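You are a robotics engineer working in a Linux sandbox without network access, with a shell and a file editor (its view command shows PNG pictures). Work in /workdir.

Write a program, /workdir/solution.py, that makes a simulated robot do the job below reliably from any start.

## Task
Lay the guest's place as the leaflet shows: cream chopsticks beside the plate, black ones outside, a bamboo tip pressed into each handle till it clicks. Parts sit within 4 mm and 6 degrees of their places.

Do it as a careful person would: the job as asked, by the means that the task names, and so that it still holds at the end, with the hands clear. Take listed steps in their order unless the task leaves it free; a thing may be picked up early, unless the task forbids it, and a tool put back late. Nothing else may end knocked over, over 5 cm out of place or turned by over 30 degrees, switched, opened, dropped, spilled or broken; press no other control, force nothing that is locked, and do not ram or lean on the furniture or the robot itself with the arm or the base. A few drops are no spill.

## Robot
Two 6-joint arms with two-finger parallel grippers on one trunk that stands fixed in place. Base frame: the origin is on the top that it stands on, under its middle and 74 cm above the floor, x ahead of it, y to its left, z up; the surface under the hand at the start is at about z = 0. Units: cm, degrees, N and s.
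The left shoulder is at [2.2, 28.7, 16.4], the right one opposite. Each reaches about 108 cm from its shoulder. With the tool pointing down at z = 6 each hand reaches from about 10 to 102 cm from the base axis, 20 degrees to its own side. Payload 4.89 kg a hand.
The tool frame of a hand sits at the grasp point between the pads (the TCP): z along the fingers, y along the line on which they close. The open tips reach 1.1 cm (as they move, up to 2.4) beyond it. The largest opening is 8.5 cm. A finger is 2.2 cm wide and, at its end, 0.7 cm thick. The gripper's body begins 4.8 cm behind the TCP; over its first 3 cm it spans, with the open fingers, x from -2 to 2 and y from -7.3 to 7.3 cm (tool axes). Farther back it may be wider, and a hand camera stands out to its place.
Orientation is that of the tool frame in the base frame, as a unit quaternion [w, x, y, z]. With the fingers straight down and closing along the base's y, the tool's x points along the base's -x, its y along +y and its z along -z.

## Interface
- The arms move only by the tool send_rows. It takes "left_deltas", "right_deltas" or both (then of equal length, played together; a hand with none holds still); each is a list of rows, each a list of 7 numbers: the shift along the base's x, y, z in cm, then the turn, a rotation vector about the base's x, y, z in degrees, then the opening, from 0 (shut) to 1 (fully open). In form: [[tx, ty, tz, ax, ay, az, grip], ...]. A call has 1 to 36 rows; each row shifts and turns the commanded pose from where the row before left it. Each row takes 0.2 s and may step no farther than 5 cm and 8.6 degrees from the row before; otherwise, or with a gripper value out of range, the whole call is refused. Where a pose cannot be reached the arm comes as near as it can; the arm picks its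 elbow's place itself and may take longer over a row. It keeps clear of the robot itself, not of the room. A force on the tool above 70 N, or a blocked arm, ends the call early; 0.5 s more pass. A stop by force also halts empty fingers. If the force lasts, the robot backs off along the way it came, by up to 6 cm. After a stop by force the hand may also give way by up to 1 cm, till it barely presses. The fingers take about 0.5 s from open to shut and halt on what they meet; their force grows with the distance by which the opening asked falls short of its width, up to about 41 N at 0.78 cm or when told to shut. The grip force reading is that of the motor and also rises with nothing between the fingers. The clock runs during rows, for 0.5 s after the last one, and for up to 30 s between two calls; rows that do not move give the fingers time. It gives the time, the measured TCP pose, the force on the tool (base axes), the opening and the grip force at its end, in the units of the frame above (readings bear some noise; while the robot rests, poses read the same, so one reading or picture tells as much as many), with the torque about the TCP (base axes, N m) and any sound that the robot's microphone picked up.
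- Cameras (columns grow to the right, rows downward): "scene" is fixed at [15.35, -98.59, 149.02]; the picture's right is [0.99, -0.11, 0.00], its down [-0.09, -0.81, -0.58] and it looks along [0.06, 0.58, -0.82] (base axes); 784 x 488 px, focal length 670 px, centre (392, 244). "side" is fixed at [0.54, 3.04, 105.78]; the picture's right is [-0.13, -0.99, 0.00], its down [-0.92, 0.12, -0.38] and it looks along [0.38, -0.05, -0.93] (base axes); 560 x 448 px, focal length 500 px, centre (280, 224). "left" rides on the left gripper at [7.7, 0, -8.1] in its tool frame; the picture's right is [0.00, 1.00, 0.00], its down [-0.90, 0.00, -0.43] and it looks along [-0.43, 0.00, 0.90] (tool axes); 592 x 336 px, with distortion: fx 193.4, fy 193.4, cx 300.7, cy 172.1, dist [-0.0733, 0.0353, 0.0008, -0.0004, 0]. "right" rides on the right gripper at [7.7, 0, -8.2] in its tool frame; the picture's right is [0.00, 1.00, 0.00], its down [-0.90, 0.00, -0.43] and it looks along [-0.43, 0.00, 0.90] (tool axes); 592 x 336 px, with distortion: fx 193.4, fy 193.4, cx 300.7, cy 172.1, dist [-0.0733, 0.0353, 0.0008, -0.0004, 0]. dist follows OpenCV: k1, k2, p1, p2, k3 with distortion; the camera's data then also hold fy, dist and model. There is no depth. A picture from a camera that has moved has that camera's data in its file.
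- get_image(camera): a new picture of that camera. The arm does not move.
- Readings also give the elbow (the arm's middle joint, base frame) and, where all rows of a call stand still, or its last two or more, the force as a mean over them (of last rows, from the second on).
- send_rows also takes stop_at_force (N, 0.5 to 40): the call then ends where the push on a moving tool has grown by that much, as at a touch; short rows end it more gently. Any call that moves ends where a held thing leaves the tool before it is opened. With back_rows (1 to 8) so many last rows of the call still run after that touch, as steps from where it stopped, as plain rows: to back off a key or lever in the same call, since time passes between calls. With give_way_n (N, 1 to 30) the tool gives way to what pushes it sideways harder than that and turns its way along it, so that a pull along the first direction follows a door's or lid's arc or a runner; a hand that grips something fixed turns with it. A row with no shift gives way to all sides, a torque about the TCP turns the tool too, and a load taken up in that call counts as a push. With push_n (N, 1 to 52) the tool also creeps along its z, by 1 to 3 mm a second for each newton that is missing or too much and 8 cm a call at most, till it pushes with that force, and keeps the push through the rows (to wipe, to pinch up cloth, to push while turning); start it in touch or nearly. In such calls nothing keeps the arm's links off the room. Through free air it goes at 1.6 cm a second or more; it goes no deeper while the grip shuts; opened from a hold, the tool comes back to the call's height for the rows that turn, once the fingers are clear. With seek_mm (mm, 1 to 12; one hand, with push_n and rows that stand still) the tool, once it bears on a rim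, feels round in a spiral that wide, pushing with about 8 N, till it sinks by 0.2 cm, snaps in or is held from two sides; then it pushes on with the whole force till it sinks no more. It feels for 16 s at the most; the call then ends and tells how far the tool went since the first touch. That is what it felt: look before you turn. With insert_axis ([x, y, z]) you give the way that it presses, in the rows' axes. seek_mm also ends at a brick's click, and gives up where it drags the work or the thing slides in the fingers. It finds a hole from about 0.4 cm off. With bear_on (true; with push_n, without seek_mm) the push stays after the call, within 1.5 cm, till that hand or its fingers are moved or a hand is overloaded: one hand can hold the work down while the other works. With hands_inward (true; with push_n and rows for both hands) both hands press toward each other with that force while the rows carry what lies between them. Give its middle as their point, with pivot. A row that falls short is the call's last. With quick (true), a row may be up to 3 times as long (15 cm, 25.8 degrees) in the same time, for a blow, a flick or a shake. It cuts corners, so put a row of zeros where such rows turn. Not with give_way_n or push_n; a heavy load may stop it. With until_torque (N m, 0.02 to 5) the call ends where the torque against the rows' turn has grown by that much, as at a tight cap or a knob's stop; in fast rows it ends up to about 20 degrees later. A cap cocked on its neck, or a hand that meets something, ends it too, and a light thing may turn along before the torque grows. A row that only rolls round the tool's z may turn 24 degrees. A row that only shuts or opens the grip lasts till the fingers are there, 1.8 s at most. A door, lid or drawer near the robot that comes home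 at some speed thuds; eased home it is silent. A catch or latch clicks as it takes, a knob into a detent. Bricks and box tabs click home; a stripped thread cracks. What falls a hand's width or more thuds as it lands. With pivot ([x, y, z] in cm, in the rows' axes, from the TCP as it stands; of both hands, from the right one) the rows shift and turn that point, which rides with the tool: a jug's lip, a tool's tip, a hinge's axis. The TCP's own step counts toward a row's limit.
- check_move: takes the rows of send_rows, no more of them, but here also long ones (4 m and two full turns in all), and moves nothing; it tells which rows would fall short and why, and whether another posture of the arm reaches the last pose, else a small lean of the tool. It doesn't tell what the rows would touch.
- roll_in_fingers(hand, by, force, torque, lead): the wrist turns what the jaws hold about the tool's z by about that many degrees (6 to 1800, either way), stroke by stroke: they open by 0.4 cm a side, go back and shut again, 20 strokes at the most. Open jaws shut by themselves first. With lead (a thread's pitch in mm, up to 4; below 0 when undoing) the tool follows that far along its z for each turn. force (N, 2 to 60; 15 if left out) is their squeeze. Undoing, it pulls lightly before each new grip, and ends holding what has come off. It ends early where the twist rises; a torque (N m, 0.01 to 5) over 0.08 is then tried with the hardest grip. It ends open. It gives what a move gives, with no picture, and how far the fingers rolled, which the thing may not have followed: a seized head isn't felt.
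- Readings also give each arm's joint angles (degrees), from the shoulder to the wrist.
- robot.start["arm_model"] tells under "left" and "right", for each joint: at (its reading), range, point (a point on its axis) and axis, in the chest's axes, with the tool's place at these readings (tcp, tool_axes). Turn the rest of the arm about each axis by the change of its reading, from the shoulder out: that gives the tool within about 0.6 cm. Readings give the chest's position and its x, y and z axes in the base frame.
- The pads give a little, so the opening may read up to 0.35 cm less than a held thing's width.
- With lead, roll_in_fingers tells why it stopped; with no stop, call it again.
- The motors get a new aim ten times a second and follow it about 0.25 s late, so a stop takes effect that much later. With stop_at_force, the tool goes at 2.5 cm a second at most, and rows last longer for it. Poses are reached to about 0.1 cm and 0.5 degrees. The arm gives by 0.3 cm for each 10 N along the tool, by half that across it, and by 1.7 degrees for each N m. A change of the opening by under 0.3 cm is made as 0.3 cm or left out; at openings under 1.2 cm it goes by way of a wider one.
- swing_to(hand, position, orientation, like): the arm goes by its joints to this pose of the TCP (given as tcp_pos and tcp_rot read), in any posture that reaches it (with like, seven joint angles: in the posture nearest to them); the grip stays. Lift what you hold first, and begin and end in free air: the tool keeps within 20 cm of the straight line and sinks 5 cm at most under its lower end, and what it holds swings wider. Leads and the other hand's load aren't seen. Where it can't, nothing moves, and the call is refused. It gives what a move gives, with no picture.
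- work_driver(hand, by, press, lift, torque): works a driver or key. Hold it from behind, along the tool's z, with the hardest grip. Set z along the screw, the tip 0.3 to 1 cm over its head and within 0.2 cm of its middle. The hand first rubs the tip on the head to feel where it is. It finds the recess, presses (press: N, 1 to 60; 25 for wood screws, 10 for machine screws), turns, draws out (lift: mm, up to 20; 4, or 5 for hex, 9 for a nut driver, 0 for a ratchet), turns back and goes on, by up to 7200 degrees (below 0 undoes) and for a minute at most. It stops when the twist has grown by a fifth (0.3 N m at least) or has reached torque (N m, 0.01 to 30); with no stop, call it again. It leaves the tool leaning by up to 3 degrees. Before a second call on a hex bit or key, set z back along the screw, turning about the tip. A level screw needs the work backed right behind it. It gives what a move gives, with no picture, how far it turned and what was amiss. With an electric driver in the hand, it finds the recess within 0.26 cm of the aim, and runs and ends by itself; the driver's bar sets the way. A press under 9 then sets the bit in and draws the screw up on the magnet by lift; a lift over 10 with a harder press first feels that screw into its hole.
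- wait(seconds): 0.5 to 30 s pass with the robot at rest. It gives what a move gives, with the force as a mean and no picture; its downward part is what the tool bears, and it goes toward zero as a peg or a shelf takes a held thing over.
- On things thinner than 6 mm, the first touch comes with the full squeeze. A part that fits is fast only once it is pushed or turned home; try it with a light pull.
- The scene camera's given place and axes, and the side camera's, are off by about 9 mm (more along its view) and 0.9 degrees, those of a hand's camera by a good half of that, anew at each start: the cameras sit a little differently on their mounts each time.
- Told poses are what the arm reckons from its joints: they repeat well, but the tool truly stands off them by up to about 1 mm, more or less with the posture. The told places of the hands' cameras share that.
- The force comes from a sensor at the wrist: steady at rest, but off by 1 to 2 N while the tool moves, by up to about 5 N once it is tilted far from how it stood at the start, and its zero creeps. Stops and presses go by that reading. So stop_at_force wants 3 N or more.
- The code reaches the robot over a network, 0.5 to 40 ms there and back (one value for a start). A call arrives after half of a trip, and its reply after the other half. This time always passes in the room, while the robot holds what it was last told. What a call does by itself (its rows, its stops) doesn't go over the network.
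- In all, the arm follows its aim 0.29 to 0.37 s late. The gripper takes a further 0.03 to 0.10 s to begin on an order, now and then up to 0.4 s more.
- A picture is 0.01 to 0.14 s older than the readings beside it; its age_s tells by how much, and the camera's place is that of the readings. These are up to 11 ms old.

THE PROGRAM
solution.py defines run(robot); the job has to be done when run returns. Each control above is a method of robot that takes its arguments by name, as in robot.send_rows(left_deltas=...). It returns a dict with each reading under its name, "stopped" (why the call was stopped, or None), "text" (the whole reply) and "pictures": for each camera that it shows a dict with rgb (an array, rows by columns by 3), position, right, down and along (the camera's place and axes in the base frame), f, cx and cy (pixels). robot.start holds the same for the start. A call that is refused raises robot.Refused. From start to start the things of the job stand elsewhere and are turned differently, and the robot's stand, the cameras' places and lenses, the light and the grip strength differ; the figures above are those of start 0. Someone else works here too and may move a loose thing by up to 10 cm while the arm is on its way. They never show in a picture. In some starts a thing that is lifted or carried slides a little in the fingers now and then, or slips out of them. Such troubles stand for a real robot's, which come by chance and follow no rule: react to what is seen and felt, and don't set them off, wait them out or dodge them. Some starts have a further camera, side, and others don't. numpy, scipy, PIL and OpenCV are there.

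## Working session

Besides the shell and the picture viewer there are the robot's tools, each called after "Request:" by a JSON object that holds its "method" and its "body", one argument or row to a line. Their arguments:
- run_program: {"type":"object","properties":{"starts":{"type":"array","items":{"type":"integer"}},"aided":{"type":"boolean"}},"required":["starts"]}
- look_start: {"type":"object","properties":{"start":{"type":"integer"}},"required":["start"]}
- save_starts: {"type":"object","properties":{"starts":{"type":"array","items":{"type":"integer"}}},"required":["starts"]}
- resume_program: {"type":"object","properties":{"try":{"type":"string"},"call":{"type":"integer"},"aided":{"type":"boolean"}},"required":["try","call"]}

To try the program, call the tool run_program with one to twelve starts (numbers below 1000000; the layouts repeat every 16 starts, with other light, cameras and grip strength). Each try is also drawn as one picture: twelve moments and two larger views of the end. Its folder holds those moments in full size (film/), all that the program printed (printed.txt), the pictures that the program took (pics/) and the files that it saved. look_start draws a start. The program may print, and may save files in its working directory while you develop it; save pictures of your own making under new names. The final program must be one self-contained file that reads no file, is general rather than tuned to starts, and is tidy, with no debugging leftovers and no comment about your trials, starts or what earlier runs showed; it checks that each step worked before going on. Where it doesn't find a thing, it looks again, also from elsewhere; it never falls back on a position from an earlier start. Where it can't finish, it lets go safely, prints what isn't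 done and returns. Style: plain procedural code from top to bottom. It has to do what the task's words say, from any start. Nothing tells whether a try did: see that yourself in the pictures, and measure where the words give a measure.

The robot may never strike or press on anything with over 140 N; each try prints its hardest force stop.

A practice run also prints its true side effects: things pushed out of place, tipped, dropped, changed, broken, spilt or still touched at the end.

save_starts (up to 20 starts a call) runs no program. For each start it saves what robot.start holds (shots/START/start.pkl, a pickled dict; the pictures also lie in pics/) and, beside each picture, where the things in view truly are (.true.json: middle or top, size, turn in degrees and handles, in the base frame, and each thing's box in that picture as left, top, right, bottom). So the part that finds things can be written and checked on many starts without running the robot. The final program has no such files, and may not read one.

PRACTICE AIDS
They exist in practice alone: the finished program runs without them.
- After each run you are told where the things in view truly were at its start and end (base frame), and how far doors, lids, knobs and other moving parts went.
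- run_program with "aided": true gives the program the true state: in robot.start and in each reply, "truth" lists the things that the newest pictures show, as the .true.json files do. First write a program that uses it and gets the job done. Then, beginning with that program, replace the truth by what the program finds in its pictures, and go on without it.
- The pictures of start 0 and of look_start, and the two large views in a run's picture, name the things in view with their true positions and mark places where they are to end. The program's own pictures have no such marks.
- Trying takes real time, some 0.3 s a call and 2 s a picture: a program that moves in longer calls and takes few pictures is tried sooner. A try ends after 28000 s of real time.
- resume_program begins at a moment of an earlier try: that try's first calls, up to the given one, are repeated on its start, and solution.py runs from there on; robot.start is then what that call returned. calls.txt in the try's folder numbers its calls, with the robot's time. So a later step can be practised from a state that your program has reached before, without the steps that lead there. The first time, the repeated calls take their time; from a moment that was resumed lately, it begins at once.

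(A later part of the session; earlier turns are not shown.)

```bash
cd /workdir/dev; cat p4_search.py p6_survey.py
```

```text
# ---------------------------------------------------------------- searching

def likeness_at(view, kind, points):
    return sample(layers(view, kind), project(view, points))[..., 0] / 255 * in_sight(view, points)


def outside(kind, place, points):
    """How far the points lie outside the thing's footprint, and whether they lie beyond one of its ends."""
    length, width, _, radius = SHAPES[kind]
    along, across = np.abs(np.moveaxis(to_thing(place, points), -1, 0)[:2])
    return np.hypot(np.maximum(along - length, 0), np.maximum(across - width, 0)) - radius, along > length


def search(view, kind, count, free):
    """Rough places, the likeliest first, where a thing of the kind may lie on the free ground."""
    length, width, top, radius = SHAPES[kind]
    ground = likeness_at(view, kind, GROUND + (STORED[kind] + top) * UP).astype(np.float32)
    span = CELL * np.arange(-(cells := int((np.hypot(length, width) + radius + 1) / CELL)), cells + 1)
    patch = np.stack(np.meshgrid(span, span, [0.0], indexing="ij"), -1)[:, :, 0]
    best, yaws = np.zeros(ground.shape), np.zeros(ground.shape)
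    for yaw in range(0, 180, 4) if length else (0,):
        gap, beyond = outside(kind, displaced(ORIGIN, yaw=yaw), patch)
        body, band = gap <= 0, ((gap > 0.1) & (gap < 0.7)) * (1 + beyond * length / (width + 1))
        score = cv2.filter2D(ground, -1, (body / body.sum() - band / band.sum()).astype(np.float32))
        yaws[score > best] = yaw
        best = np.maximum(best, score)
    best *= free & in_sight(view, GROUND)
    places = []
    while len(places) < count and best.max() > 0.12:
        cell = np.unravel_index(best.argmax(), best.shape)
        places.append(np.r_[GROUND[cell][:2], STORED[kind], yaws[cell], 0.0])
        best[outside(kind, places[-1], GROUND)[0] < 1.2] = 0
    return places


def showing(views, kind, place):
    """The three nearest views that have the whole of a thin thing in sight, or most of another."""
    share = 0.93 if kind in STICKS else 0.7
    whole = [view for view in views if in_sight(view, to_base(place, outline(kind, to_thing(place, view.at))[0])).mean() > share]
    return sorted(whole, key=lambda view: np.linalg.norm(view.at - place[:3]))[:3]


def ferrule(views, kind, place):
    """How much yellower a handle looks where the place has its ferrule than just behind that."""
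    patches = np.array([to_base(place, [(FERRULE + middle + x, y, 0.3) for x in np.linspace(-0.4, 0.4, 5) for y in np.linspace(-0.2, 0.2, 7)])
                        for middle in (-0.9, 0.7)])
    colours = [sample(layers(view, kind), project(view, patches)) + 8 for view in views if in_sight(view, patches).all()]
    return max((np.diff(np.log(colour[..., 2] / colour[..., 3]).mean(1))[0] for colour in colours), default=0.0)


def taper(view, place):
    """By how many pixels a tip narrows more towards its point than the place would have it."""
    edges = edges_in(view, "tip", place)
    offsets, trust = trace_edges(view, edges, 2.0)
    thick, thin = (trust * (np.abs(edges.along - middle) < 1.3) for middle in (-1.7, 2.6))
    return offsets @ thick / (thick.sum() + 1) - offsets @ thin / (thin.sum() + 1)


def facing(views, kind, place):
    """Above zero if a handle or a tip points the way that the place has it, below zero if it lies the other way round."""
    ways = (place, turned_about(place))
    if kind == "tip":
        return sum(taper(view, ways[0]) - taper(view, ways[1]) for view in showing(views, kind, place))
    return ferrule(views, kind, ways[0]) - ferrule(views, kind, ways[1])


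def doubt(views, kind, place):
    """What speaks against a long thing being there: a handle that has no ferrule, or another that runs on past its ends."""
    length, _, height, _ = SHAPES[kind]
    if kind in HANDLES:
        return 3 * max(0.4 - ferrule(views, kind, place), 0)
    beyond = np.array([to_base(place, [(end * (length + x), 0, height) for x in np.linspace(0.4, 2.0, 9)]) for end in (-1, 1)])
    return np.mean([likeness_at(view, kind, beyond).mean(1).max() for view in showing(views, kind, place)] or [1]) if length else 0.0


def confirmed(views, kind, place):
    """Fits a thing at any height near the place, to two or more views. Gives how surely it is there, and where."""
    near = showing(views, kind, place)
    if len(near) < 2:
        return 0.0, place
    place = fit_thing(near, kind, place, (1.5, 1.2, 1.8, 4, 8 * (kind in STICKS)))
    if kind in STICKS and facing(views, kind, place) < 0:
        place = fit_thing(near, kind, turned_about(place), (1.0, 0.5, 0.8, 2, 4))
    return np.mean(sorted(clarity(view, kind, place) for view in near)[-2:]) - doubt(views, kind, place), place


def find_things(views, kind, count, free):
    """The places of up to that many things of the kind on the free ground."""
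    rough, found = [], []
    for view in views:
        for place in search(view, kind, count + 4, free):
            if showing([view], kind, place):
                for start in (place, turned_about(place)) if kind in STICKS else (place,):
                    fit = match([view], kind, start, np.array([1.5, 0.6, 0, 4, 0]), 0.3)
                    rough.append((clarity(view, kind, fit) - doubt(views, kind, fit), fit))
    for score, place in sorted(rough, key=lambda entry: -entry[0])[:12 * count]:
        if score > 0.35 and all(outside(kind, known, place[None, :3])[0][0] > 1.0 for _, known in found):
            score, place = confirmed(views, kind, place)
            on_ground = free.flat[np.linalg.norm(GROUND - place[:3], axis=2).argmin()] and 0 < place[2] < STORED[kind] + 1.5
            if score > SURE[kind] and on_ground and all(outside(kind, known, place[None, :3])[0][0] > 0.3 for _, known in found):
                found.append((score, place))
    return [place for _, place in sorted(found, key=lambda entry: -entry[0])[:count]]


def search_board(view, covered, yaws):
    """The rough place at which the board's gold lines best match the fine lines on red in the picture."""
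    gold = view.rgb[..., 1] - view.rgb[..., 2]
    ridges = np.clip(cv2.GaussianBlur(gold, (0, 0), 0.8) - cv2.GaussianBlur(gold, (0, 0), 2.5), 0, 4)
    ridges *= ndimage.maximum_filter(layers(view, "board")[..., 0], 7) / 255
    ground = sample(ridges, project(view, GROUND + BOARD_TOP * UP)) * in_sight(view, GROUND + BOARD_TOP * UP)
    ground = cv2.GaussianBlur(ground, (0, 0), 1.5)
    matches = []
    for yaw in yaws:
        template = np.zeros((181, 181), np.float32)
        template[tuple(np.round(to_base(displaced(ORIGIN, yaw=yaw), gold_lines(covered)[0])[:, :2].T / CELL).astype(int) + 90)] = 1
        score = cv2.filter2D(ground, -1, template / template.sum(), borderType=cv2.BORDER_CONSTANT)
        matches.append((score.max(), *GROUND[np.unravel_index(score.argmax(), score.shape)][:2], BOARD_TOP, yaw, 0.0))
    return np.array(max(matches)[1:])


def table_grey(views, board):
    """The colour of the table round the board."""
    ring = to_base(board, [(u, v, -BOARD_TOP) for u in range(-20, 21) for v in range(-17, 18) if abs(u) > 18 or abs(v) > 15])
    return np.median(np.vstack([sample(view.rgb, project(view, ring))[in_sight(view, ring)] for view in views]), 0)


def find_leaflet(view, board):
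    """The leaflet's foot: the long edge behind the board at which the grey table turns to white paper."""
    line = np.outer(np.arange(-19, 19.1, 0.5), [0, 1, 0])
    feet = [np.array([x, board[1], 0, yaw, 0]) for x in np.arange(board[0] + 15, 70, CELL) for yaw in range(-8, 9)]
    near, far = (likeness_at(view, "cream", np.array([to_base(foot, line + [step, 0, 0]) for foot in feet])) for step in (-0.6, 0.6))
    return feet[np.median(far - near, 1).argmax()]


# ---------------------------------------------------------------- looking the table over

def sight(views, kind, place, slack):
    """The place of a part that should be about there."""
    place = fit_thing(views, kind, place, slack)
    if max(clarity(view, kind, place) for view in views) < 0.5:
        raise Setback(f"no {kind} part is where one was expected")
    return place


def sight_board(job, view):
    board, _, count = fit_board([view], job.board, job.mount[view.hand], job.covered, FREE_BOARD)
    if count < 25 or np.hypot(*(board - job.board)[:2]) > 1.0:
        raise Setback("the board has moved")
    job.board = board


def error(job, part, place):
    """How far a part at this place is from where it belongs; a turn counts by how far it shifts the ends."""
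    goal = target(job, part.goal)
    turn = wrap(place[3] - goal[3], 180 if part.kind == "rest" else 360)
    return max(np.hypot(*(place - goal)[:2]), abs(np.radians(turn)) * SHAPES[part.kind][0] / 2)


def inspect(job, hand, part, tolerance):
    """Looks down on a part that has been laid. True if it is in its place; a second view settles any doubt."""
    yaws = job.board[3] + part.goal[3] + np.arange(0, 360, 90 if part.kind in RIMS else 180)
    yaws, views = sorted(yaws, key=lambda yaw: heading(yaw) @ (part.place - job.board)[:3]), []
    for behind, turns in ((2, yaws), (4, yaws[1:] + yaws[:1])):
        views.append(look_from(job, hand, [camera_pose(part.place[:3] + 21 * UP - behind * heading(yaw), yaw, tilt)
                                           for yaw in turns for tilt in (15, 0)]))
        sight_board(job, views[-1])
        for view in views[:-1]:
            fit_board([view], job.board, job.mount[hand], job.covered, FREE_CAMERA)
        part.place = sight(views, part.kind, part.place, (2.5, 1.0, 0, 5, 0))
        for tip in whole(part)[1:]:
            tip.place = displaced(part.place, SEATED)
        if error(job, part, part.place) < tolerance:
            return True
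    return False


def find_board(job, hand):
    """Finds the board from high up. Its gold lines tell which side is the guest's; once parts cover them, it is
    taken not to have turned about."""
    yaws = job.board[3] + np.arange(-44, 45, 2) if job.covered else np.arange(-180, 180, 2)
    for x, y, yaw in ((30, 0, 0), (28, 10, -30), (28, -10, 30)):
        view = look_from(job, hand, [camera_pose([x, y, 46], yaw, tilt) for tilt in (8, 0)])
        board, mount = search_board(view, job.covered, yaws), job.mount[hand]
        board, _, count = fit_board([view], board, mount, job.covered, FREE_BOARD if mount.any() else FREE_BOTH, (5, 3, 1.5))
        if count > 0.35 * len(gold_lines(job.covered)[0]):
            job.board = board
            return view
    raise Setback("the board is not to be seen")


def calibrate(job, hand):
    """Turns the hand about its axis above the board, which shows just how the camera sits on it."""
    views = [look_from(job, hand, [np.r_[job.board[:2], 15, yaw * SIDE[hand], 0, 0]]) for yaw in (-90, 0, 90)]
    board, mount, count = fit_board(views, job.board, np.zeros(6), (), FREE_BOTH, (12, 8, 5, 3, 1.5))
    if count < 350:
        raise Setback(f"the {hand} camera does not see the board's lines")
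    job.board, job.mount[hand], job.grey[hand] = board, mount, table_grey(views, board)


def note_fixtures(job, view):
    """What the hands must keep off: the leaning leaflet, the wall on the left, and the camera pole with its clamp."""
    leaflet = displaced(find_leaflet(view, job.board), slope=63)
    job.fixtures = [(displaced(leaflet, 14.8), (15, 28, 0.1, 0)), (np.array([30, job.board[1] + 106, 0, 0, 0]), (100, 50, 100, 0)),
                    (ORIGIN, (8.5, 5.5, 12.5, 0)), (ORIGIN, (0, 0, 100, 3))]
    job.table = to_thing(np.r_[leaflet[:4], 0], GROUND)[..., 0] < -0.5


def settled(job, part, place):
    """The place, at the exact height and slope of the part's tray or of its place on the board if it is near those."""
    goal = target(job, part.goal)
    for height, slope in ([(goal[2], goal[4])] if error(job, part, place) < 1.0 else []) + [(STORED[part.kind], 0.0)]:
        if abs(place[2] - height) < (0.55 if part.kind in STICKS else 0.25) and abs(place[4] - slope) < 4.5:
            return np.r_[place[:2], height, place[3], slope]
    return place


def find_parts(job, views):
    """Looks for each part that is still to lay where it was last seen, and for the others all over the table."""
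    loose = [part for part in job.parts if not (part.done or part.clicked)]
    for part in loose:
        if part.place is not None:
            score, place = confirmed(views, part.kind, part.place)
            part.place = settled(job, part, place) if score > SURE[part.kind] else None
    for kind in ("plate", "cup", "rest", *STICKS):
        for part in job.parts:
            if part.clicked:
                part.place = None if part.mate.place is None else displaced(part.mate.place, SEATED)
        missing = [part for part in loose if part.kind == kind and part.place is None]
        taken = [outside(part.kind, part.place, GROUND)[0] > 0.6 for part in job.parts
                 if part.kind in (kind, "plate", "cup") and part.place is not None]
        taken += [outside("rest", target(job, job.parts[0].goal), GROUND)[0] > 1.0] if kind == "tip" else []
        places = find_things(views, kind, len(missing), np.all([job.table, *taken], 0)) if missing else []
        for part, place in zip(missing, sorted(places, key=lambda place: np.hypot(*(place - job.board)[:2]))):
            part.place = settled(job, part, place)


def sweep(job, hand, vantages):
    """Views from those of the places that the hand can get to."""
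    park(job, other(hand))
    set_jaws(job, hand, JAWS)
    if not job.mount[hand].any():
        calibrate(job, hand)
    views = []
    for ahead, out, height, yaw in vantages:
        point = np.array([job.board[0] + ahead, job.board[1] + out * SIDE[hand], height])
        with suppress(Setback):
            views.append(look_from(job, hand, [camera_pose(point, yaw * SIDE[hand] + turn, 8) for turn in (0, 180)]))
    return views


def survey(job):
    """Finds the board, checks the parts that have been laid, and finds the others, from further places if need be."""
    park(job, "right")
    set_jaws(job, "left", JAWS)
    if not job.mount["left"].any():
        find_board(job, "left")
        calibrate(job, "left")
    overview = find_board(job, "left")
    if not job.fixtures:
        note_fixtures(job, overview)
    for part in job.parts:
        if part.kind == "tip":
            part.done = part.clicked and part.mate.done
        elif part.done:
            part.done, part.place = False, target(job, part.goal)
            with suppress(Setback):
                part.done = inspect(job, "left", part, TOLERANCE)
    if all(part.done for part in job.parts):
        return
    views = sweep(job, "left", SWEEPS[0])
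    for hand, vantages in zip(("right", "left", "right", "left", "right"), (SWEEPS[0], SWEEPS[1], SWEEPS[1], SWEEPS[2], SWEEPS[2])):
        views += sweep(job, hand, vantages)
        find_parts(job, views)
        if all(part.place is not None for part in job.parts):
            return
    raise Setback("not found: " + ", ".join(part.name for part in job.parts if part.place is None))
```

```bash
cd /workdir/dev; cat p5_plan.py; cat t19.py dn.py dv.py sumlog.sh
```

```text
# ---------------------------------------------------------------- keeping clear

def hand_balls(hand, pose, jaws):
    """Balls (x, y, z, radius) that cover the fingers, the gripper, its camera and the wrist."""
    half = jaws / 2
    finger = [(x * (1.1 - r), half + r, FINGER_REACH - back, r) for x in (-1, 0, 1) for back, r in ((0.4, 0.36), (1.45, 0.68), (2.6, 0.68))]
    finger += [(0, half + 1.2, -1.4, 1.1), (0, 0.7 * half + 2.3, -3.6, 1.5), (0, 0.2 * half + 4.5, -6.6, 1.9)]
    balls = np.array([(x, side * y, z, r) for x, y, z, r in finger for side in (-1, 1)]
                     + [(0, 0, -8, 3.4), (0, 0, -13, 4.4), (0, 0, -19, 4.4), (8.2, 0, -9.5, 2.8), (5, 0, -12, 2.8)], float)
    balls[:, :3] = pose[:3] + balls[:, :3] @ tool_axes(pose).T
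    return np.vstack([balls, np.c_[wrist_joints(hand, pose), [5.5] * 3]])


def thing_balls(kind, place):
    length, _, height, radius = SHAPES[kind]
    size = min(height, 1.2)
    ring = [heading(angle) * (radius - size) + (size - height) * UP for angle in range(0, 360, 20)]
    points = to_base(place, ring if radius else np.outer(np.linspace(-length, length, 15), [1, 0, 0]))
    return np.c_[points, np.full(len(points), size)]


def whole(part):
    """The part, with the tip that sits in it."""
    return [part, part.mate] if part.mate and part.mate.clicked else [part]


def part_balls(part, place):
    return np.vstack([thing_balls(each.kind, displaced(place, along)) for each, along in zip(whole(part), (0, SEATED))])


def clearance(job, balls, ignored=()):
    """The least distance from the balls to the leaflet, the walls, the camera pole and the parts."""
    boxes = job.fixtures + [(part.place, SHAPES[part.kind]) for part in job.parts
                            if part.place is not None and not any(part is other for other in ignored)]
    gaps = []
    for place, shape in boxes:
        out = np.maximum(np.abs(to_thing(place, balls[:, :3])) - shape[:3], 0)
        gaps.append(np.hypot(np.maximum(np.hypot(out[:, 0], out[:, 1]) - shape[3], 0), out[:, 2]) - balls[:, 3])
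    return np.min(gaps, initial=np.inf)


def has_room(job, hand, pose, jaws, ignored):
    """Whether the hand fits there: the fingers by a hair, all the rest by a good margin."""
    balls = hand_balls(hand, pose, jaws)
    balls[:, 3] += np.where(balls[:, 3] > 1, 0.8, 0.1)
    span = np.linalg.norm(wrist_joints(hand, pose)[2] - shoulder(hand))
    return 15 < span < 80 and clearance(job, balls, ignored) > 0


def way_to(job, hand, pose):
    """A path up, across and down to the pose, no higher than it takes to keep the hand and its load clear."""
    start, end, load = job.aim[hand], unwound(hand, pose), job.load[hand]

    def clear(at):
        balls = hand_balls(hand, at, reading(job, hand, "width"))
        if load:
            balls = np.vstack([balls, part_balls(load.part, riding(load.part.place, load.pose, at))])
        return np.min(balls[:, 2] - balls[:, 3]) > 3.2 and clearance(job, balls, whole(load.part) if load else []) > 0.8

    def paths(detours):
        for height in (6, 8, 10, 13, 17, 22, 30, 40):
            upright = [moved(p, max(height - p[2], 0) * UP) for p in (start, end)]
            slanted = [backed(p, max(height - p[2], 0) / -tool_axes(p)[2, 2]) for p in (start, end)]
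            middle = np.r_[38.0, (upright[0] + upright[1])[1:] / 2]
            aside = [moved(p, np.r_[38, 30 * SIDE[hand], p[2]] - p[:3]) for p in upright]
            for path in ([upright[0], *aside, upright[1]],) if detours else (upright, [upright[0], middle, upright[1]], slanted):
                if height >= min(start[2], end[2], 40) - 4 and all(
                        clear(a + (b - a) * k) for a, b in zip(path, path[1:]) for k in np.linspace(0, 1, 20)):
                    yield path + [end]

    return next((path for detours in (False, True) for path in islice(paths(detours), 6) if reachable(job, **{hand: path})), None)


def travel(job, hand, *poses):
    """Goes to the first of the poses to which there is a clear way."""
    for pose in poses:
        path = way_to(job, hand, pose)
        if path:
            return go(job, hand, *path, **({"step": 2.0, "turn": 5.0} if job.load[hand] else {}))
    raise Setback(f"the {hand} hand has no clear way")


def look_from(job, hand, poses):
    """A view from the first of the poses that the hand can get to."""
    travel(job, hand, *(pose for pose in poses if has_room(job, hand, pose, reading(job, hand, "width"), [])))
    return look(job, hand)


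def park(job, hand, high=False):
    pose = np.array([40.0, 10, 55, 0, 0, 0]) if high and hand == "left" else HOME[hand]
    if np.linalg.norm(job.aim[hand][:3] - pose[:3]) > 1:
        travel(job, hand, pose)


def other(hand):
    return HANDS[hand == "left"]


# ---------------------------------------------------------------- grasps, as poses about a part's middle

def pinch(along, below, tilt, yaw=0.0, roll=0.0):
    """Grips a long part from above, with the fingers' lowest corner that far below its middle."""
    depth = FINGER_REACH - (below - FINGER_HALF * abs(np.sin(np.radians(tilt)))) / np.cos(np.radians(tilt))
    axes = Rotation.from_euler("x", roll, degrees=True).as_matrix() @ tool_axes([0, 0, 0, yaw, tilt, 0])
    return backed(pose_of([along, 0, 0], axes), depth)


def rim_pinch(direction, side):
    """Grips the plate's rim from that direction, with one finger under it and one inside."""
    point = 6.9 * heading(direction) + 1.1 * UP - 1.4 * heading(direction, 38)
    return backed(np.r_[point, direction + 90 * side, 0, 52 * side], 2.4)


def grasps(kind):
    """The ways to grip a part, the best first."""
    if kind == "rest":
        return [pinch(along, 0.35, tilt, yaw) for along, tilt in ((0, 25), (3.2, 25), (-3.2, 25), (3.2, 33), (-3.2, 33), (0, 8))
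                for yaw in (0, 180)]
    if kind in HANDLES:
        return [pinch(along, 0.45, tilt, yaw) for along in (0, 2.5, -2.5) for yaw in (0, 180) for tilt in (8, 22, -8)]
    if kind == "tip":
        return [pinch(0.35, 1.05, tilt, 0, roll) for tilt in (20, 10) for roll in (0, 18, -18)]
    if kind == "cup":
        return [np.array([0, 0, 1.2, yaw, tilt, 0]) for tilt in (0, 15) for yaw in (0, -45, 45, -90, 90, -135, 135, 180)]
    return [rim_pinch(direction, side) for direction in range(-180, 180, 20) for side in (1, -1)]


def usable(job, hand, grasp, part, place):
    """The hand's poses before and at this grip of the part, if there is room for both."""
    pose = carried(grasp, ORIGIN, place)
    poses = [backed(pose, 4.5), pose]
    return poses if all(has_room(job, hand, p, OPENING[part.kind], [part, part.mate]) for p in poses) else None


def target(job, goal, turn=0.0):
    u, v, height, yaw, slope = goal
    return np.r_[to_base(job.board, [u, v, height]), job.board[3] + yaw + turn, slope]


def plan_carry(job, part, goal):
    """Picks the hand, the grasp and, for a part that looks the same turned, its turn on the board.

    After setbacks with the part, it goes on to the next best ways.
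    """
    turns = {"rest": (0, 180), "cup": range(0, 360, 45), "plate": range(0, 360, 20)}.get(part.kind, (0,))
    for hand in HANDS if part.kind in RIMS else HANDS[::-1]:
        park(job, other(hand), high=part.place[1] > 25)
        set_jaws(job, hand, OPENING[part.kind])
        options = []
        for rank, grasp in enumerate(grasps(part.kind)):
            take = usable(job, hand, grasp, part, part.place)
            for turn in turns if take else ():
                leave = usable(job, hand, grasp, part, target(job, goal, turn))
                if leave:
                    swing = abs(unwound(hand, take[1])[3] - unwound(hand, leave[1])[3])
                    stray = sum(np.hypot(*(backed(p[1], 24)[:2] - job.board[:2])) for p in (take, leave))
                    path = [backed(take[1], 10), take[1], moved(take[1], 2 * UP), moved(leave[1], 10 * UP), leave[1], backed(leave[1], 10)]
                    options.append((swing / 60 + (stray / 8 if part.kind == "plate" else rank), grasp, turn, path))
        options.sort(key=lambda option: option[0])
        best = list(islice((option for option in options[:40] if reachable(job, **{hand: option[3]})), 1 + part.setbacks // 2))
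        if best:
            return hand, *best[-1][1:3]
    raise Setback(f"no hand can take the {part.name}")


def joining_place(job, spot):
    """Where a handle that lies at this spot is held for the joining."""
    place = target(job, spot)
    return moved(place, (BOARD_TOP + JOINING_HEIGHT - displaced(place, SEATED)[2]) * UP)


def joining_spots(job, tip):
    """The handle's own place, unless that has led to setbacks; then spots on the board's free half, turned to suit the arms."""
    spare = [(u, v, 0.45, yaw - job.board[3], 0) for yaw in (-90, -45, 0) for u, v in ((-7, 0), (-7, 5), (-7, -5))]
    return [tip.mate.goal] * (tip.setbacks < 2) + [spot for spot in spare if clearance(job, np.vstack(
        [thing_balls("cream", displaced(target(job, spot), along)) for along in (0, SEATED)]), [tip.mate]) > 2]


def plan_joining(job, tip):
    """Picks the spot for the joining, the hand that brings the tip, its grasp, and the other hand's hold on the handle."""
    holds = [pinch(-2.5, 0.45, -8), pinch(-2.5, 0.55, -20), pinch(-2.5, 0.55, 22, 180), pinch(-4.5, 0.55, -25)]
    for spot in joining_spots(job, tip):
        place = joining_place(job, spot)
        for hand in HANDS if 35 < wrap(place[3]) < 170 else HANDS[::-1]:
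            park(job, other(hand))
            set_jaws(job, hand, OPENING["tip"])
            set_jaws(job, other(hand), OPENING[tip.mate.kind])
            for grasp in grasps("tip"):
                take, wait, leave = (usable(job, hand, grasp, tip, at) for at in
                                     (tip.place, displaced(place, SEATED + 3.6), displaced(place, SEATED)))
                if not (take and wait and leave and reachable(job, **{hand: [moved(take[0], 8 * UP), take[1]]})):
                    continue
                for hold in holds:
                    keep = usable(job, other(hand), hold, tip.mate, target(job, spot))
                    if keep and reachable(job, **{hand: [moved(wait[1], 8 * UP), wait[1], leave[1]],
                                                  other(hand): [moved(keep[1], 8 * UP), keep[1], moved(keep[1], 2 * UP)]}):
                        return spot, hand, grasp, hold
    raise Setback(f"the hands cannot bring the {tip.name} to its handle")
import re,glob,numpy as np
np.set_printoptions(precision=2,suppress=True,linewidth=200)
def arr(s): return np.array([float(x) for x in s.split()])
for f in sorted(glob.glob('/workdir/runs/02[34]_*/log.txt')):
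    L=open(f).read().split('\n'); 
    for i,l in enumerate(L):
        if re.search(r'\[v\d+ \w+ join call',l) and 'sight tip' in L[i+1] and 'moved' in L[i+1] and 'moved' in L[i+2]:
            t=arr(re.search(r'err \[(.*?)\]',L[i+1])[1]); h=arr(re.search(r'err \[(.*?)\]',L[i+2])[1]); m=arr(re.search(r'moved \[(.*?)\]',L[i+1])[1])
            if abs(m[0])>0.5 or abs(t[3])>9: continue
            peg=np.array([t[0],t[1]-4.3*np.radians(t[3]),t[2]-4.3*np.radians(t[4])]); mouth=np.array([h[0],h[1]+8.25*np.radians(h[3]),h[2]+8.25*np.radians(h[4])])
            k=next(j for j in range(i,i+12) if 'feel' in L[j] and 'press_home' in L[j]); w=re.search(r'went (\S+) aside \[(.*?)\] (\w+) \[(.*?)\]',L[k])
            print(f[14:-8],l.split()[0][1:],'true offset',mouth-peg,'tip ang',t[3:],'went',w[1],w[3][0],'F %.0f'%np.linalg.norm(arr(w[4])),'snap' if 'snap' in L[k-1] else 'MISS')
"""new data sets"""
from dv import *
def load(name, idx=None):
    n=len(glob.glob(f'/workdir/runs/{name}/v*.pkl'))
    vs=[V2(name,i) for i in (range(n) if idx is None else idx)]
    for v,i in zip(vs,range(n) if idx is None else idx): v.layers={}; v.i=i
    return vs
def show(v,k,f,size=130,scale=3,like=False,text=None,gain=1.3):
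    e=edges_in(v,k,f); c=project(v,f[:3]) if not len(e.pixels) else (e.pixels.min(0)+e.pixels.max(0))/2
    w,h=(size,size) if np.isscalar(size) else size
    crop=(int(np.clip(c[0]-w/2,0,592-w)),int(np.clip(c[1]-h/2,0,336-h)),w,h)
    if like:
        u=SimpleNamespace(**vars(v)); u.rgb=np.dstack([layers(v,k)[...,0]]*3); return draw(u,None,scale,crop,text=text)
    return draw(v,None,scale,crop,px=e.pixels if len(e.pixels) else None,text=text,gain=gain)
def alltruth(vs,k):
    out=[]
    for v in vs:
        for t in truths(v,k):
            if all(np.linalg.norm(t[:3]-o[:3])>0.5 for o in out): out.append(t)
    return sorted(out,key=lambda t:-t[1])
import pickle, glob, sys, os, time
import numpy as np, cv2
from types import SimpleNamespace
_src=''.join(open(f).read() for f in sorted(glob.glob('/workdir/dev/p[0-9]_*.py')))
exec(compile(_src,'sol','exec'),globals())
np.set_printoptions(precision=2, suppress=True, linewidth=170)
def rdir(r): return glob.glob(f'/workdir/runs/{int(r):03d}_*')[0]
def V(r,i):
    d=pickle.load(open(f'{rdir(r)}/v{i:03d}.pkl','rb')); v=SimpleNamespace(**d); v.rgb=v.rgb.astype(np.float32); v.mounts=d['mount']; v.mount=d['mount'][v.hand]; v.tag=f'{r}/{i}'
    return mounted(v,v.mount)
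def nviews(r): return len(glob.glob(rdir(r)+'/v*.pkl'))
def save(n,im): cv2.imwrite(f'/workdir/view/{n}.png',np.ascontiguousarray(np.clip(im,0,255).astype(np.uint8)[...,::-1]) if im.ndim==3 else np.clip(im,0,255).astype(np.uint8))
def draw(v,P=None,scale=2,crop=None,px=None,text=None,gain=1):
    im=cv2.resize(np.clip(v.rgb*gain,0,255).astype(np.uint8),None,fx=scale,fy=scale,interpolation=cv2.INTER_CUBIC)
    for Q,c in ((None if P is None else project(v,np.asarray(P,float)),(0,255,255)),(px,(255,0,255))):
        if Q is not None:
            for p in Q.reshape(-1,2): cv2.circle(im,tuple(int(round(((a+.5)*scale-.5)*8)) for a in p),8,c,-1,cv2.LINE_AA,3)
    if crop: im=im[int(crop[1]*scale):int((crop[1]+crop[3])*scale),int(crop[0]*scale):int((crop[0]+crop[2])*scale)]
    im=np.ascontiguousarray(im[::-1,::-1]); cv2.putText(im,text or v.tag,(4,14),0,0.5,(0,255,255),1)
    return im
def grid(n,ims,cols):
    h=max(i.shape[0] for i in ims); w=max(i.shape[1] for i in ims)
    ims=[np.pad(i if i.ndim==3 else np.dstack([i]*3),((0,h-i.shape[0]),(0,w-i.shape[1]),(0,0))) for i in ims]
    while len(ims)%cols: ims.append(ims[0]*0)
    save(n,np.vstack([np.hstack(ims[i:i+cols]) for i in range(0,len(ims),cols)]))
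def ortho(v,place,hx,hy,res,z=0):
    x,y=np.meshgrid(np.arange(-hx*res,hx*res+1)/res,np.arange(hy*res,-hy*res-1,-1)/res)
    P=to_base(np.asarray(place,float),np.stack([x,y,0*x+z],-1))
    px=project(v,P).astype(np.float32)
    return cv2.remap(v.rgb,px,None,cv2.INTER_CUBIC)
def ruled(im,hx,hy,res,gain=1.2):
    im=np.clip(im*gain,0,255).astype(np.uint8)
    for k in np.arange(-int(hx*2),int(hx*2)+1)/2:
        x=int(round((k+hx)*res)); cv2.line(im,(x,0),(x,10 if k%1 else 18),(0,255,255),1)
        if k%1==0: cv2.putText(im,str(int(k)),(x+2,28),0,0.4,(0,255,255),1)
    for k in np.arange(-int(hy*2),int(hy*2)+1)/2:
        y=int(round((hy-k)*res)); cv2.line(im,(0,y),(10 if k%1 else 18,y),(0,255,255),1)
    return im
def old(r,n,mount=None):
    d=pickle.load(open(f'{rdir(r)}/{n}.pkl','rb'))
    v=SimpleNamespace(rgb=d['rgb'].astype(np.float32),told_at=np.array(d['position']),told_axes=Rotation.from_matrix([d['right'],d['down'],d['along']]).as_matrix(),focal=np.array([d['f'],d['fy']]),centre=np.array([d['cx'],d['cy']]),dist=d['dist'],jaws=8.5,tag=n)
    return mounted(v,np.array(mount))
MR=[-0.135, -0.199, 0.11, 0.136, 0.102, -0.222]; ML=[-0.233, 0.136, -0.04, 0.537, -0.316, -0.257]
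def kind_of(name):
    for k,n in (('cream','cream'),('black','black'),('tip','bamboo'),('rest','k rest'),('plate','plate'),('cup','cup'),('board','board')):
        if n in name: return k
def tplace(t):
    k=kind_of(t['name']); c=list(t['centre'])
    if k in ('cream','black','tip'): return np.array(c+[t['yaw']+90,90-t['tilt']],float)
    if k=='board': c[2]=1.0
    return np.array(c+[t['yaw'],0],float)
def truths(v,k): return [tplace(t) for t in v.truth if kind_of(t['name'])==k]
def V2(name,i):
    d=pickle.load(open(glob.glob(f'/workdir/runs/{name}')[0]+f'/v{i:03d}.pkl','rb')); v=SimpleNamespace(**d); v.rgb=v.rgb.astype(np.float32); v.mounts=d['mount']; v.mount=d['mount'][v.hand]; v.tag=f'{name}/{i}'.replace('_start','s')
    return mounted(v,v.mount)
def views_of(name):
    return [V2(name,i) for i in range(len(glob.glob(f'/workdir/runs/{name}/v*.pkl')))]
#!/bin/bash
# condensed log of runs
for d in /workdir/runs/$1; do echo "## $(basename $d)"; python3 - $d/log.txt <<'P'
import sys,re
out=''
for l in open(sys.argv[1]):
    if l.startswith('== survey'): out+='\n S%s:'%l.split()[-1]
    elif l.startswith('=='): w=l.split(); out+=' |'+(w[1][0]+':'+w[2][:5]+(w[4] if w[3]=='handle' else w[3] if w[2]=='tip' else ''))
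    elif l.startswith('     inspect'):
        m=re.search(r'(True|False) \[(.*?)\]',l); a=[float(x) for x in m[2].split()]
        if m[1]=='False' or max(map(abs,a))>0.15: out+=' %s(%.2f,%.2f)'%(m[1][0],*a)
    elif l.startswith('!! Setback'): out+=' '+l.strip()
    elif 'sight FAILED' in l: out+=' nosight'
    elif '>>' in l and 'snap' in l: out+=' snap'
    elif '>>' in l and ('seek' in l or 'sank' in l or 'sunk' in l): out+=' seek'
    elif '>>' in l and not l.split(' : ')[1].startswith('stopped in row') : out+=' {%s}'%l.split(' : ')[1][:70].strip()
    elif '>>' in l and 'touch' not in l: out+=' {%s}'%l.split(' : ')[1][:90].strip()
print(out)
P
done
```

```bash
cd /workdir/dev; python3 t19.py; ./sumlog.sh '024_*' | cut -c1-900; free -g; nproc; du -sh /workdir/runs
```

```text
023_start0 v057 true offset [ 0.06 -0.1  -0.09] tip ang [-1.01 -0.95] went 2.28 F F 10 snap
023_start0 v063 true offset [-0.06  0.03 -0.19] tip ang [-0.73 -1.44] went 2.20 F F 12 snap
023_start0 v069 true offset [ 0.12 -0.05 -0.19] tip ang [ 0.15 -1.08] went 2.32 F F 11 snap
023_start0 v075 true offset [ 0.13 -0.13 -0.16] tip ang [-0.69 -1.81] went 2.27 F F 11 snap
023_start1 v037 true offset [ 0.13 -0.02 -0.08] tip ang [-1.69 -1.46] went 2.39 F F 13 snap
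023_start1 v044 true offset [ 0.07 -0.11 -0.02] tip ang [-2.34 -1.25] went 2.21 T F 0 snap
023_start1 v054 true offset [ 0.05  0.09 -0.29] tip ang [ 0.46 -2.67] went 0.89 T F 1 MISS
023_start1 v058 true offset [ 0.12  0.03 -0.3 ] tip ang [ 1.78 -1.59] went 2.29 F F 13 snap
023_start1 v064 true offset [ 0.11 -0.04 -0.24] tip ang [ 0.77 -1.67] went 2.16 F F 11 snap
023_start14 v040 true offset [ 0.1   0.06 -0.15] tip ang [ 0.25 -1.86] went 2.25 F F 11 snap
023_start14 v046 true offset [ 0.13 -0.06 -0.08] tip ang [0.64 0.68] went 2.28 F F 13 snap
023_start14 v052 true offset [ 0.13  0.13 -0.14] tip ang [ 1.77 -0.9 ] went 2.34 F F 11 snap
023_start14 v058 true offset [-0.02 -0.05  1.01] tip ang [-0.38  5.19] went 2.62 F F 1 MISS
023_start14 v062 true offset [ 0.17 -0.09 -0.19] tip ang [-0.4  -2.51] went 2.29 F F 12 snap
023_start7 v037 true offset [-0.08  0.03 -0.09] tip ang [-1.11 -2.16] went 2.19 T F 2 snap
023_start7 v047 true offset [ 0.09 -0.12 -0.08] tip ang [-1.8  -0.62] went 2.24 F F 14 snap
023_start7 v053 true offset [ 0.11  0.11 -0.15] tip ang [ 0.93 -1.57] went 2.34 F F 14 snap
023_start7 v059 true offset [ 0.12  0.23 -0.08] tip ang [-1.02 -0.85] went 0.93 T F 2 MISS
023_start7 v063 true offset [ 0.11  0.01 -0.13] tip ang [-0.99 -1.13] went 2.28 T F 2 snap
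024_start10 v036 true offset [ 0.11 -0.22 -0.19] tip ang [-1.83 -1.19] went 2.29 F F 10 snap
024_start10 v042 true offset [ 0.13 -0.06 -0.18] tip ang [-1.27 -2.52] went 2.35 F F 10 snap
024_start10 v048 true offset [ 0.11  0.07 -0.12] tip ang [ 0.5  -1.44] went 2.36 F F 11 snap
024_start10 v054 true offset [ 0.17 -0.02 -0.14] tip ang [-0.73 -1.04] went 2.27 F F 12 snap
024_start12 v060 true offset [-0.03 -0.08 -0.15] tip ang [-1.24 -1.22] went 2.25 F F 11 snap
024_start12 v067 true offset [ 0.17 -0.08 -0.09] tip ang [-1.18 -1.24] went 2.31 F F 12 snap
024_start12 v074 true offset [ 0.1  -0.04 -0.26] tip ang [ 0.21 -1.89] went 2.36 F F 11 snap
024_start12 v080 true offset [ 0.16 -0.09 -0.17] tip ang [-1.05 -2.39] went 2.20 F F 9 snap
024_start2 v037 true offset [ 0.03 -0.02 -0.22] tip ang [-1.18 -1.93] went 1.60 T F 2 MISS
024_start2 v041 true offset [ 0.1  -0.11 -0.15] tip ang [-1.68 -1.54] went 1.71 T F 2 MISS
024_start2 v045 true offset [-0.06 -0.16 -0.2 ] tip ang [-2.15 -1.18] went 0.91 T F 1 MISS
024_start2 v049 true offset [ 0.04 -0.16 -0.14] tip ang [-2.27 -1.34] went 2.21 F F 10 snap
024_start2 v055 true offset [ 0.02 -0.14 -0.09] tip ang [-2.03  0.17] went 2.19 F F 12 snap
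024_start2 v061 true offset [ 0.11  0.29 -0.21] tip ang [ 1.97 -1.68] went 1.92 T F 3 snap
024_start2 v071 true offset [ 0.11 -0.02 -0.09] tip ang [-1.06 -2.01] went 1.78 T F 2 MISS
024_start2 v075 true offset [ 0.12 -0.28 -0.01] tip ang [-2.69  1.03] went 2.33 F F 12 snap
024_start3 v037 true offset [ 0.   -0.15 -0.18] tip ang [-2.62 -2.29] went 2.27 F F 13 snap
024_start3 v043 true offset [ 0.06 -0.06 -0.24] tip ang [-2.   -2.04] went 1.72 T F 3 MISS
024_start3 v047 true offset [ 0.05 -0.25 -0.16] tip ang [-3.24 -0.34] went 2.27 F F 12 snap
024_start3 v053 true offset [ 0.04  0.21 -0.15] tip ang [ 0.87 -0.74] went 2.33 F F 13 snap
024_start3 v059 true offset [ 0.06 -0.12 -0.21] tip ang [-1.51 -1.81] went 1.70 T F 2 MISS
024_start3 v063 true offset [ 0.02 -0.16 -0.24] tip ang [-2.34 -1.69] went 1.71 T F 2 MISS
024_start3 v067 true offset [ 0.07 -0.08 -0.25] tip ang [-2.38 -2.38] went 0.98 T F 1 MISS
024_start3 v071 true offset [ 0.12 -0.21 -0.18] tip ang [-2.85 -2.98] went 1.62 T F 3 MISS
024_start3 v092 true offset [ 0.04  0.05 -0.15] tip ang [0.51 0.56] went 2.31 F F 12 snap
024_start4 v036 true offset [ 0.18 -0.16 -0.23] tip ang [-1.05 -2.03] went 2.25 F F 12 snap
024_start4 v042 true offset [ 0.1  -0.16 -0.19] tip ang [-1.24 -1.54] went 2.33 F F 13 snap
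024_start4 v048 true offset [-0.02  0.07 -0.12] tip ang [ 2.01 -1.24] went 2.29 F F 11 snap
024_start4 v054 true offset [ 0.05 -0.11 -0.17] tip ang [-1.12 -1.53] went 2.26 F F 11 snap
024_start5 v043 true offset [-0.01 -0.06 -0.25] tip ang [-1.75 -1.9 ] went 2.28 F F 10 snap
024_start5 v050 true offset [ 0.06 -0.16 -0.25] tip ang [-1.61 -2.59] went 2.02 T F 2 MISS
024_start6 v040 true offset [ 0.18 -0.19 -0.21] tip ang [-1.57 -2.11] went 2.00 T F 1 MISS
024_start9 v038 true offset [ 0.12 -0.11 -0.25] tip ang [-1.24 -2.62] went 0.99 T F 2 MISS
024_start9 v042 true offset [ 0.02 -0.35 -0.15] tip ang [-4.9 -2.3] went 2.32 F F 13 snap
024_start9 v048 true offset [ 0.06 -0.02 -0.25] tip ang [-2.2  -1.72] went 2.28 F F 10 snap
024_start9 v055 true offset [ 0.08  0.15 -0.16] tip ang [ 1.52 -2.05] went 1.73 T F 2 MISS
024_start9 v059 true offset [ 0.07  0.28 -0.19] tip ang [ 2.76 -2.2 ] went 1.65 T F 1 MISS
024_start9 v063 true offset [ 0.03  0.11 -0.23] tip ang [ 2.22 -1.69] went 0.96 T F 2 MISS
024_start9 v067 true offset [ 0.06  0.26 -0.17] tip ang [ 3.13 -2.17] went 1.65 T F 2 MISS
024_start9 v089 true offset [ 0.1   0.09 -0.17] tip ang [ 1.18 -1.39] went 2.32 F F 12 snap
024_start9 v096 true offset [ 0.09 -0.12 -0.24] tip ang [-2.16 -1.81] went 2.31 F F 10 snap
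## 024_start10

 S3.9: |l:chops {the right tool went since the first touch: [0.16, -0.12, -0.51] [-2.8} |l:cream1 T(-0.01,-0.17) |l:cream2 |l:black3 |l:black4 |j:tip1 snap |j:tip2 snap |j:tip3 snap |j:tip4 snap |l:cup T(0.07,-0.17) |l:plate F(0.22,0.30) T(0.17,0.16)
 S560.9: T(0.00,-0.16) T(0.19,0.15)
## 024_start12

 S4.6: |l:chops !! Setback: no hand can take the chopstick rest.
 S105.5: |l:chops !! Setback: no hand can take the chopstick rest.
 S152.3: |l:chops |l:cream1 |l:cream2 |l:black3 T(0.17,0.01) |l:black4 |j:tip1 snap |j:tip2 snap |j:tip3 snap |j:tip4 snap |l:cup F(-0.09,-0.28) |l:plate F(-0.16,0.26)
 S710.1: T(0.01,-0.26)
## 024_start2

 S3.7: |l:chops {the right tool went since the first touch: [-0.21, -0.07, -0.42] [-3.4} |l:cream1 |l:cream2 |l:black3 |l:black4 |j:tip1 snap T(-0.08,-0.22) |j:tip2 snap |j:tip3 snap F(0.06,-0.25) |l:black3 |j:tip4 snap T(-0.02,-0.16) |l:cup T(0.19,-0.02) |l:plate F(0.10,0.23) T(0.22,0.08)
 S721.0: T(0.04,-0.16) T(0.19,-0.03) T(0.25,0.06)
## 024_start3

 S4.0: |l:chops {the right tool went since the first touch: [0.18, -0.25, -0.02] [2.3 5} |l:cream1 |l:cream2 |l:black3 |l:black4 |j:tip1 snap |j:tip2 snap |j:tip3 snap |j:tip4 !! Setback: the tip 4 does not click home.
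 S611.5: T(-0.00,-0.23) |j:tip4 snap |l:cup |l:plate
 S790.4:
## 024_start4

 S4.3: |l:chops {the right tool went since the first touch: [-0.29, 0.22, -0.41] [-1.6} |l:cream1 |l:cream2 |l:black3 |l:black4 |j:tip1 snap |j:tip2 snap |j:tip3 snap |j:tip4 snap |l:cup F(0.08,-0.42) |l:plate F(0.19,0.27)
 S600.0:
## 024_start5

 S4.6: |l:chops {the right tool went since the first touch: [-0.08, 0.09, -0.51] [ 0.7} |l:cream1 T(-0.04,0.16) |l:cream2 |l:black3 |l:black4 |j:tip1 snap |j:tip2 nosight !! Setback: no tip part is where one was expected.
 S446.4: T(-0.08,-0.20) T(-0.03,-0.21) |j:tip2 !! Setback: the fingers did not get the tip 2.
 S542.4: T(-0.05,-0.17) |j:tip2 !! Setback: the fingers did not get the tip 2.
 S665.4: nosight |l:cream2 |j:tip2 !! Setback: the fingers did not get the tip 2.
 S820.7: T(0.01,-0.20) nosight |l:cream2 |j:tip2 !! Setback: the tip 2 lies the other way round.
## 024_start6

 S4.5: |l:chops {the right tool went since the first touch: [-0.25, 0.07, -0.37] [ 4.6} |l:cream1 F(-0.06,0.27) |l:cream2 |l:black3 |l:black4 |j:tip1 !! Setback: the tip 1 does not click home.
 S443.5: F(0.04,-0.34) T(-0.01,-0.22) T(-0.01,-0.26) T(-0.03,-0.18) |l:cream1 |j:tip1 !! Setback: the fingers did not get the tip 1.
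 S546.1: T(-0.02,-0.26) T(-0.04,-0.21) T(-0.11,-0.22) |j:tip1 !! Setback: the fingers did not get the tip 1.
 S639.2: T(-0.05,-0.21) nosight T(-0.02,-0.17) T(-0.05,-0.25) |l:cream1 |j:tip1 !! Setback: the fingers did not get the tip 1.
 S761.5: T(-0.09,-0.20) nosight T(0.02,-0.24) T(-0.04,-0.21) T(-0.05,-0.18) |l:cream1 |j:tip1 !! Setback: the fingers did not get the tip 1.
## 024_start9

 S3.9: |l:chops {the right tool went since the first touch: [0.25, 0.02, -0.41] [4.8 1.} T(0.03,-0.19) |l:cream1 |l:cream2 |l:black3 |l:black4 |j:tip1 snap T(-0.07,-0.16) |j:tip2 snap T(0.01,-0.22) |j:tip3 !! Setback: the tip 3 does not click home.
 S573.2: T(0.05,-0.26) T(0.09,-0.23) T(0.11,-0.23) T(0.18,-0.11) |j:tip3 snap T(0.09,-0.18) |j:tip4 snap F(0.12,-0.22) |l:black4 |l:cup F(0.34,0.45) |l:plate F(0.30,-0.19) F(-0.28,0.10) F(-0.32,-0.01) F(-0.28,0.15) !! Setback: the plate does not stay in its place.
 S978.5: F(0.03,-0.39) T(0.05,-0.28) T(0.01,-0.27) |l:cream1 T(-0.17,-0.02) |l:plate F(-0.09,0.38) F(-0.24,0.18) T(-0.24,0.13)
 S1182.3: T(0.06,-0.26) T(0.04,-0.25) F(-0.28,0.18) |l:plate F(-0.26,0.16) F(-0.23,0.12) T(-0.19,0.04)
 S1359.1: F(0.00,-0.38) T(0.06,-0.26) T(-0.16,0.06) |l:cream2
               total        used        free      shared  buff/cache   available
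Mem:               3           0           3           0           0           3
Swap:              0           0           0
2
3.4G	/workdir/runs
```

```bash
cd /workdir/runs; awk '/== join tip 1/{c++} c==1' 024_start6/log.txt | grep -v miss | head -60 | cut -c1-230
```

```text
== join tip 1 [ 47.2  -21.79   2.   360.41   0.  ] t 288.7
   plan ((3.7, -2.1999999999999993, 1.04, 90, 4.1), 'right', array([ 0.94,  0.  ,  1.61,  0.  , 20.  ,  0.  ]), array([-2.8 ,  0.  ,  2.11,  0.  , -8.  ,  0.  ]))
  [v037 right take join call 183]
     sight tip moved [-0.03  0.05  0.   -0.29  0.  ] err [-0.03  0.05  0.    0.12  0.  ] clar [1.57]
     feel right ['take'] asked 3.99 went 4.01 aside [ 0.03  0.03 -0.01] False [1.1 0.5 0.3]
   unreach ['look_from_aside', 'join'] {'left': array([ 42., -14.,   9.,  -4., -10.,   0.])} left hand would fall short: row 1, 2 (row 1: the arm would meet the other arm; short by 12.8 cm and 3.0 degree
  [v038 left look_from_aside join call 198]
  [v039 left take join call 201]
     sight cream moved [ 0.24 -0.02  0.   -0.09  0.  ] err [ 0.29 -0.01  0.04 -0.43  0.1 ] clar [1.45]
     feel left ['take'] asked 4.00 went 4.04 aside [-0.01  0.04 -0.  ] False [-0.6 -0.6  0.8]
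  [v040 right join call 206]
     sight tip moved [-0.04  0.08  0.15  0.   -2.03] err [-0.08  0.02  0.07 -1.57 -2.11] clar [1.39 0.92]
     sight cream moved [-0.2   0.06  0.    0.32  0.  ] err [ 0.1  -0.04 -0.   -0.11  0.1 ] clar [1.44]
  >> 325.0 right press_home join : stopped in row 26 (right hand): touch [0.3 0.  0.8] 0.55
     feel right ['press_home'] asked 2.60 went 2.00 aside [0.01 0.13 0.05] True [0.3 0.  0.8]
  >> 329.9 right press_home join : stopped in row 22 (right hand): touch [ 1.   0.1 -0.1] 0.61
     feel right ['press_home'] asked 2.60 went 1.45 aside [-0.01  0.01  0.13] True [ 1.   0.1 -0.1]
     feel right ['press_home'] asked 5.25 went 5.24 aside [-0.01 -0.05  0.06] False [-0.3  0.4  0.4]
  [v041 left set_down join call 211]
     sight cream moved [-0.   -0.04  0.   -0.7   0.  ] err [ 0.05 -0.01  0.02 -0.7  -0.05] clar [1.33]
  >> 336.7 left set_down join : stopped in row 5 (left hand): touch [-0.8 -0.5  1.1] 0.87
     feel left ['set_down'] asked 0.84 went 0.17 aside [ 0.    0.01 -0.  ] True [-0.8 -0.5  1.1]
   unreach ['look_from_aside', 'join'] {'left': array([ 42., -14.,   9.,  -4., -10.,   0.])} left hand would fall short: row 2 (row 2: the arm would meet the other arm; short by 2.0 cm and 0.0 degrees; n
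  [v042 left look_from_aside join call 224]
  [v043 left take join call 227]
     sight cream moved [-0.05 -0.01 -0.    0.08  0.  ] err [ 0.09 -0.04  0.03 -0.16  0.1 ] clar [1.45]
     feel left ['take'] asked 4.01 went 4.04 aside [0.02 0.1  0.  ] False [-0.9 -0.6  0.5]
  [v044 right join call 232]
     sight tip moved [ 2.06 -0.02 -0.02  0.    6.74] err [ -0.22  -0.06  -1.07 -12.14 -19.12] clar [1.23 0.69]
     sight cream moved [ 0.08  0.13 -0.    0.64  0.  ] err [ 0.15 -0.03  0.    0.47  0.1 ] clar [1.37]
  >> 360.1 right press_home join : stopped in row 26 (right hand): touch [1.7 0.3 0.4] 0.61
     feel right ['press_home'] asked 2.60 went 1.90 aside [-0.02  0.01  0.3 ] True [1.7 0.3 0.4]
  >> 362.7 right press_home join : stopped in row 10 (right hand): touch [1.  0.8 0.6] 0.61
     feel right ['press_home'] asked 2.60 went 0.22 aside [-0.01  0.03  0.12] True [1.  0.8 0.6]
     feel right ['press_home'] asked 3.92 went 3.88 aside [ 0.01 -0.06 -0.15] False [ 0.2  0.3 -0.5]
  [v045 left set_down join call 237]
     sight cream moved [-0.   -0.03  0.   -1.08  0.  ] err [ 0.14 -0.02  0.01 -0.5   0.42] clar [1.34]
  >> 368.6 left set_down join : stopped in row 5 (left hand): touch [-1.  -0.9  0.9] 0.87
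     feel left ['set_down'] asked 0.91 went 0.22 aside [-0.02 -0.01 -0.  ] True [-1.  -0.9  0.9]
  [v046 left look_from_aside join call 250]
  [v047 left take join call 253]
     sight cream moved [ 0.01  0.03 -0.    0.15  0.  ] err [ 0.13 -0.01  0.03 -0.46  0.1 ] clar [1.46]
     feel left ['take'] asked 3.98 went 3.90 aside [0.05 0.07 0.01] False [-0.5 -0.7  0.8]
  [v048 right join call 258]
     sight tip moved [ 0.8  -0.01 -0.08  0.    3.62] err [ -1.05  -0.46  -2.64 -17.56 -43.57] clar [0.   0.59]
     sight cream moved [-0.02  0.13  0.    0.04  0.  ] err [ 0.03 -0.01  0.01 -0.42  0.1 ] clar [1.41]
  >> 389.4 right press_home join : stopped in row 16 (right hand): touch [ 1.  -0.5  1.7] 0.61
     feel right ['press_home'] asked 2.60 went 0.85 aside [-0.01 -0.01  0.1 ] True [ 1.  -0.5  1.7]
     feel right ['press_home'] asked 2.65 went 2.58 aside [ 0.01 -0.01 -0.15] False [0.2 0.6 0.2]
  [v049 left set_down join call 262]
     sight cream moved [-0.   -0.05  0.   -0.42  0.  ] err [ 0.13 -0.01  0.01 -0.84 -0.24] clar [1.37]
  >> 394.5 left set_down join : stopped in row 6 (left hand): touch [-0.5 -0.7  1. ] 0.87
     feel left ['set_down'] asked 0.99 went 0.28 aside [ 0.04 -0.02 -0.  ] True [-0.5 -0.7  1. ]
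  [v050 left look_from_aside join call 275]
  [v051 left take join call 278]
     sight cream moved [-0.02 -0.    0.    0.04  0.  ] err [ 0.07 -0.05  0.03 -0.34  0.1 ] clar [1.4]
     feel left ['take'] asked 3.99 went 4.02 aside [-0.1   0.05 -0.02] False [-1.2 -0.5  0.7]
  [v052 right join call 283]
     sight tip moved [ 0.07  0.03 -0.21  0.   -0.79] err [ -1.16  -0.4   -2.67 -17.57 -44.81] clar [0.  0.6]
     sight cream moved [-0.    0.09  0.    0.42  0.  ] err [ 0.09  0.03 -0.01 -0.38 -0.01] clar [1.29]
```

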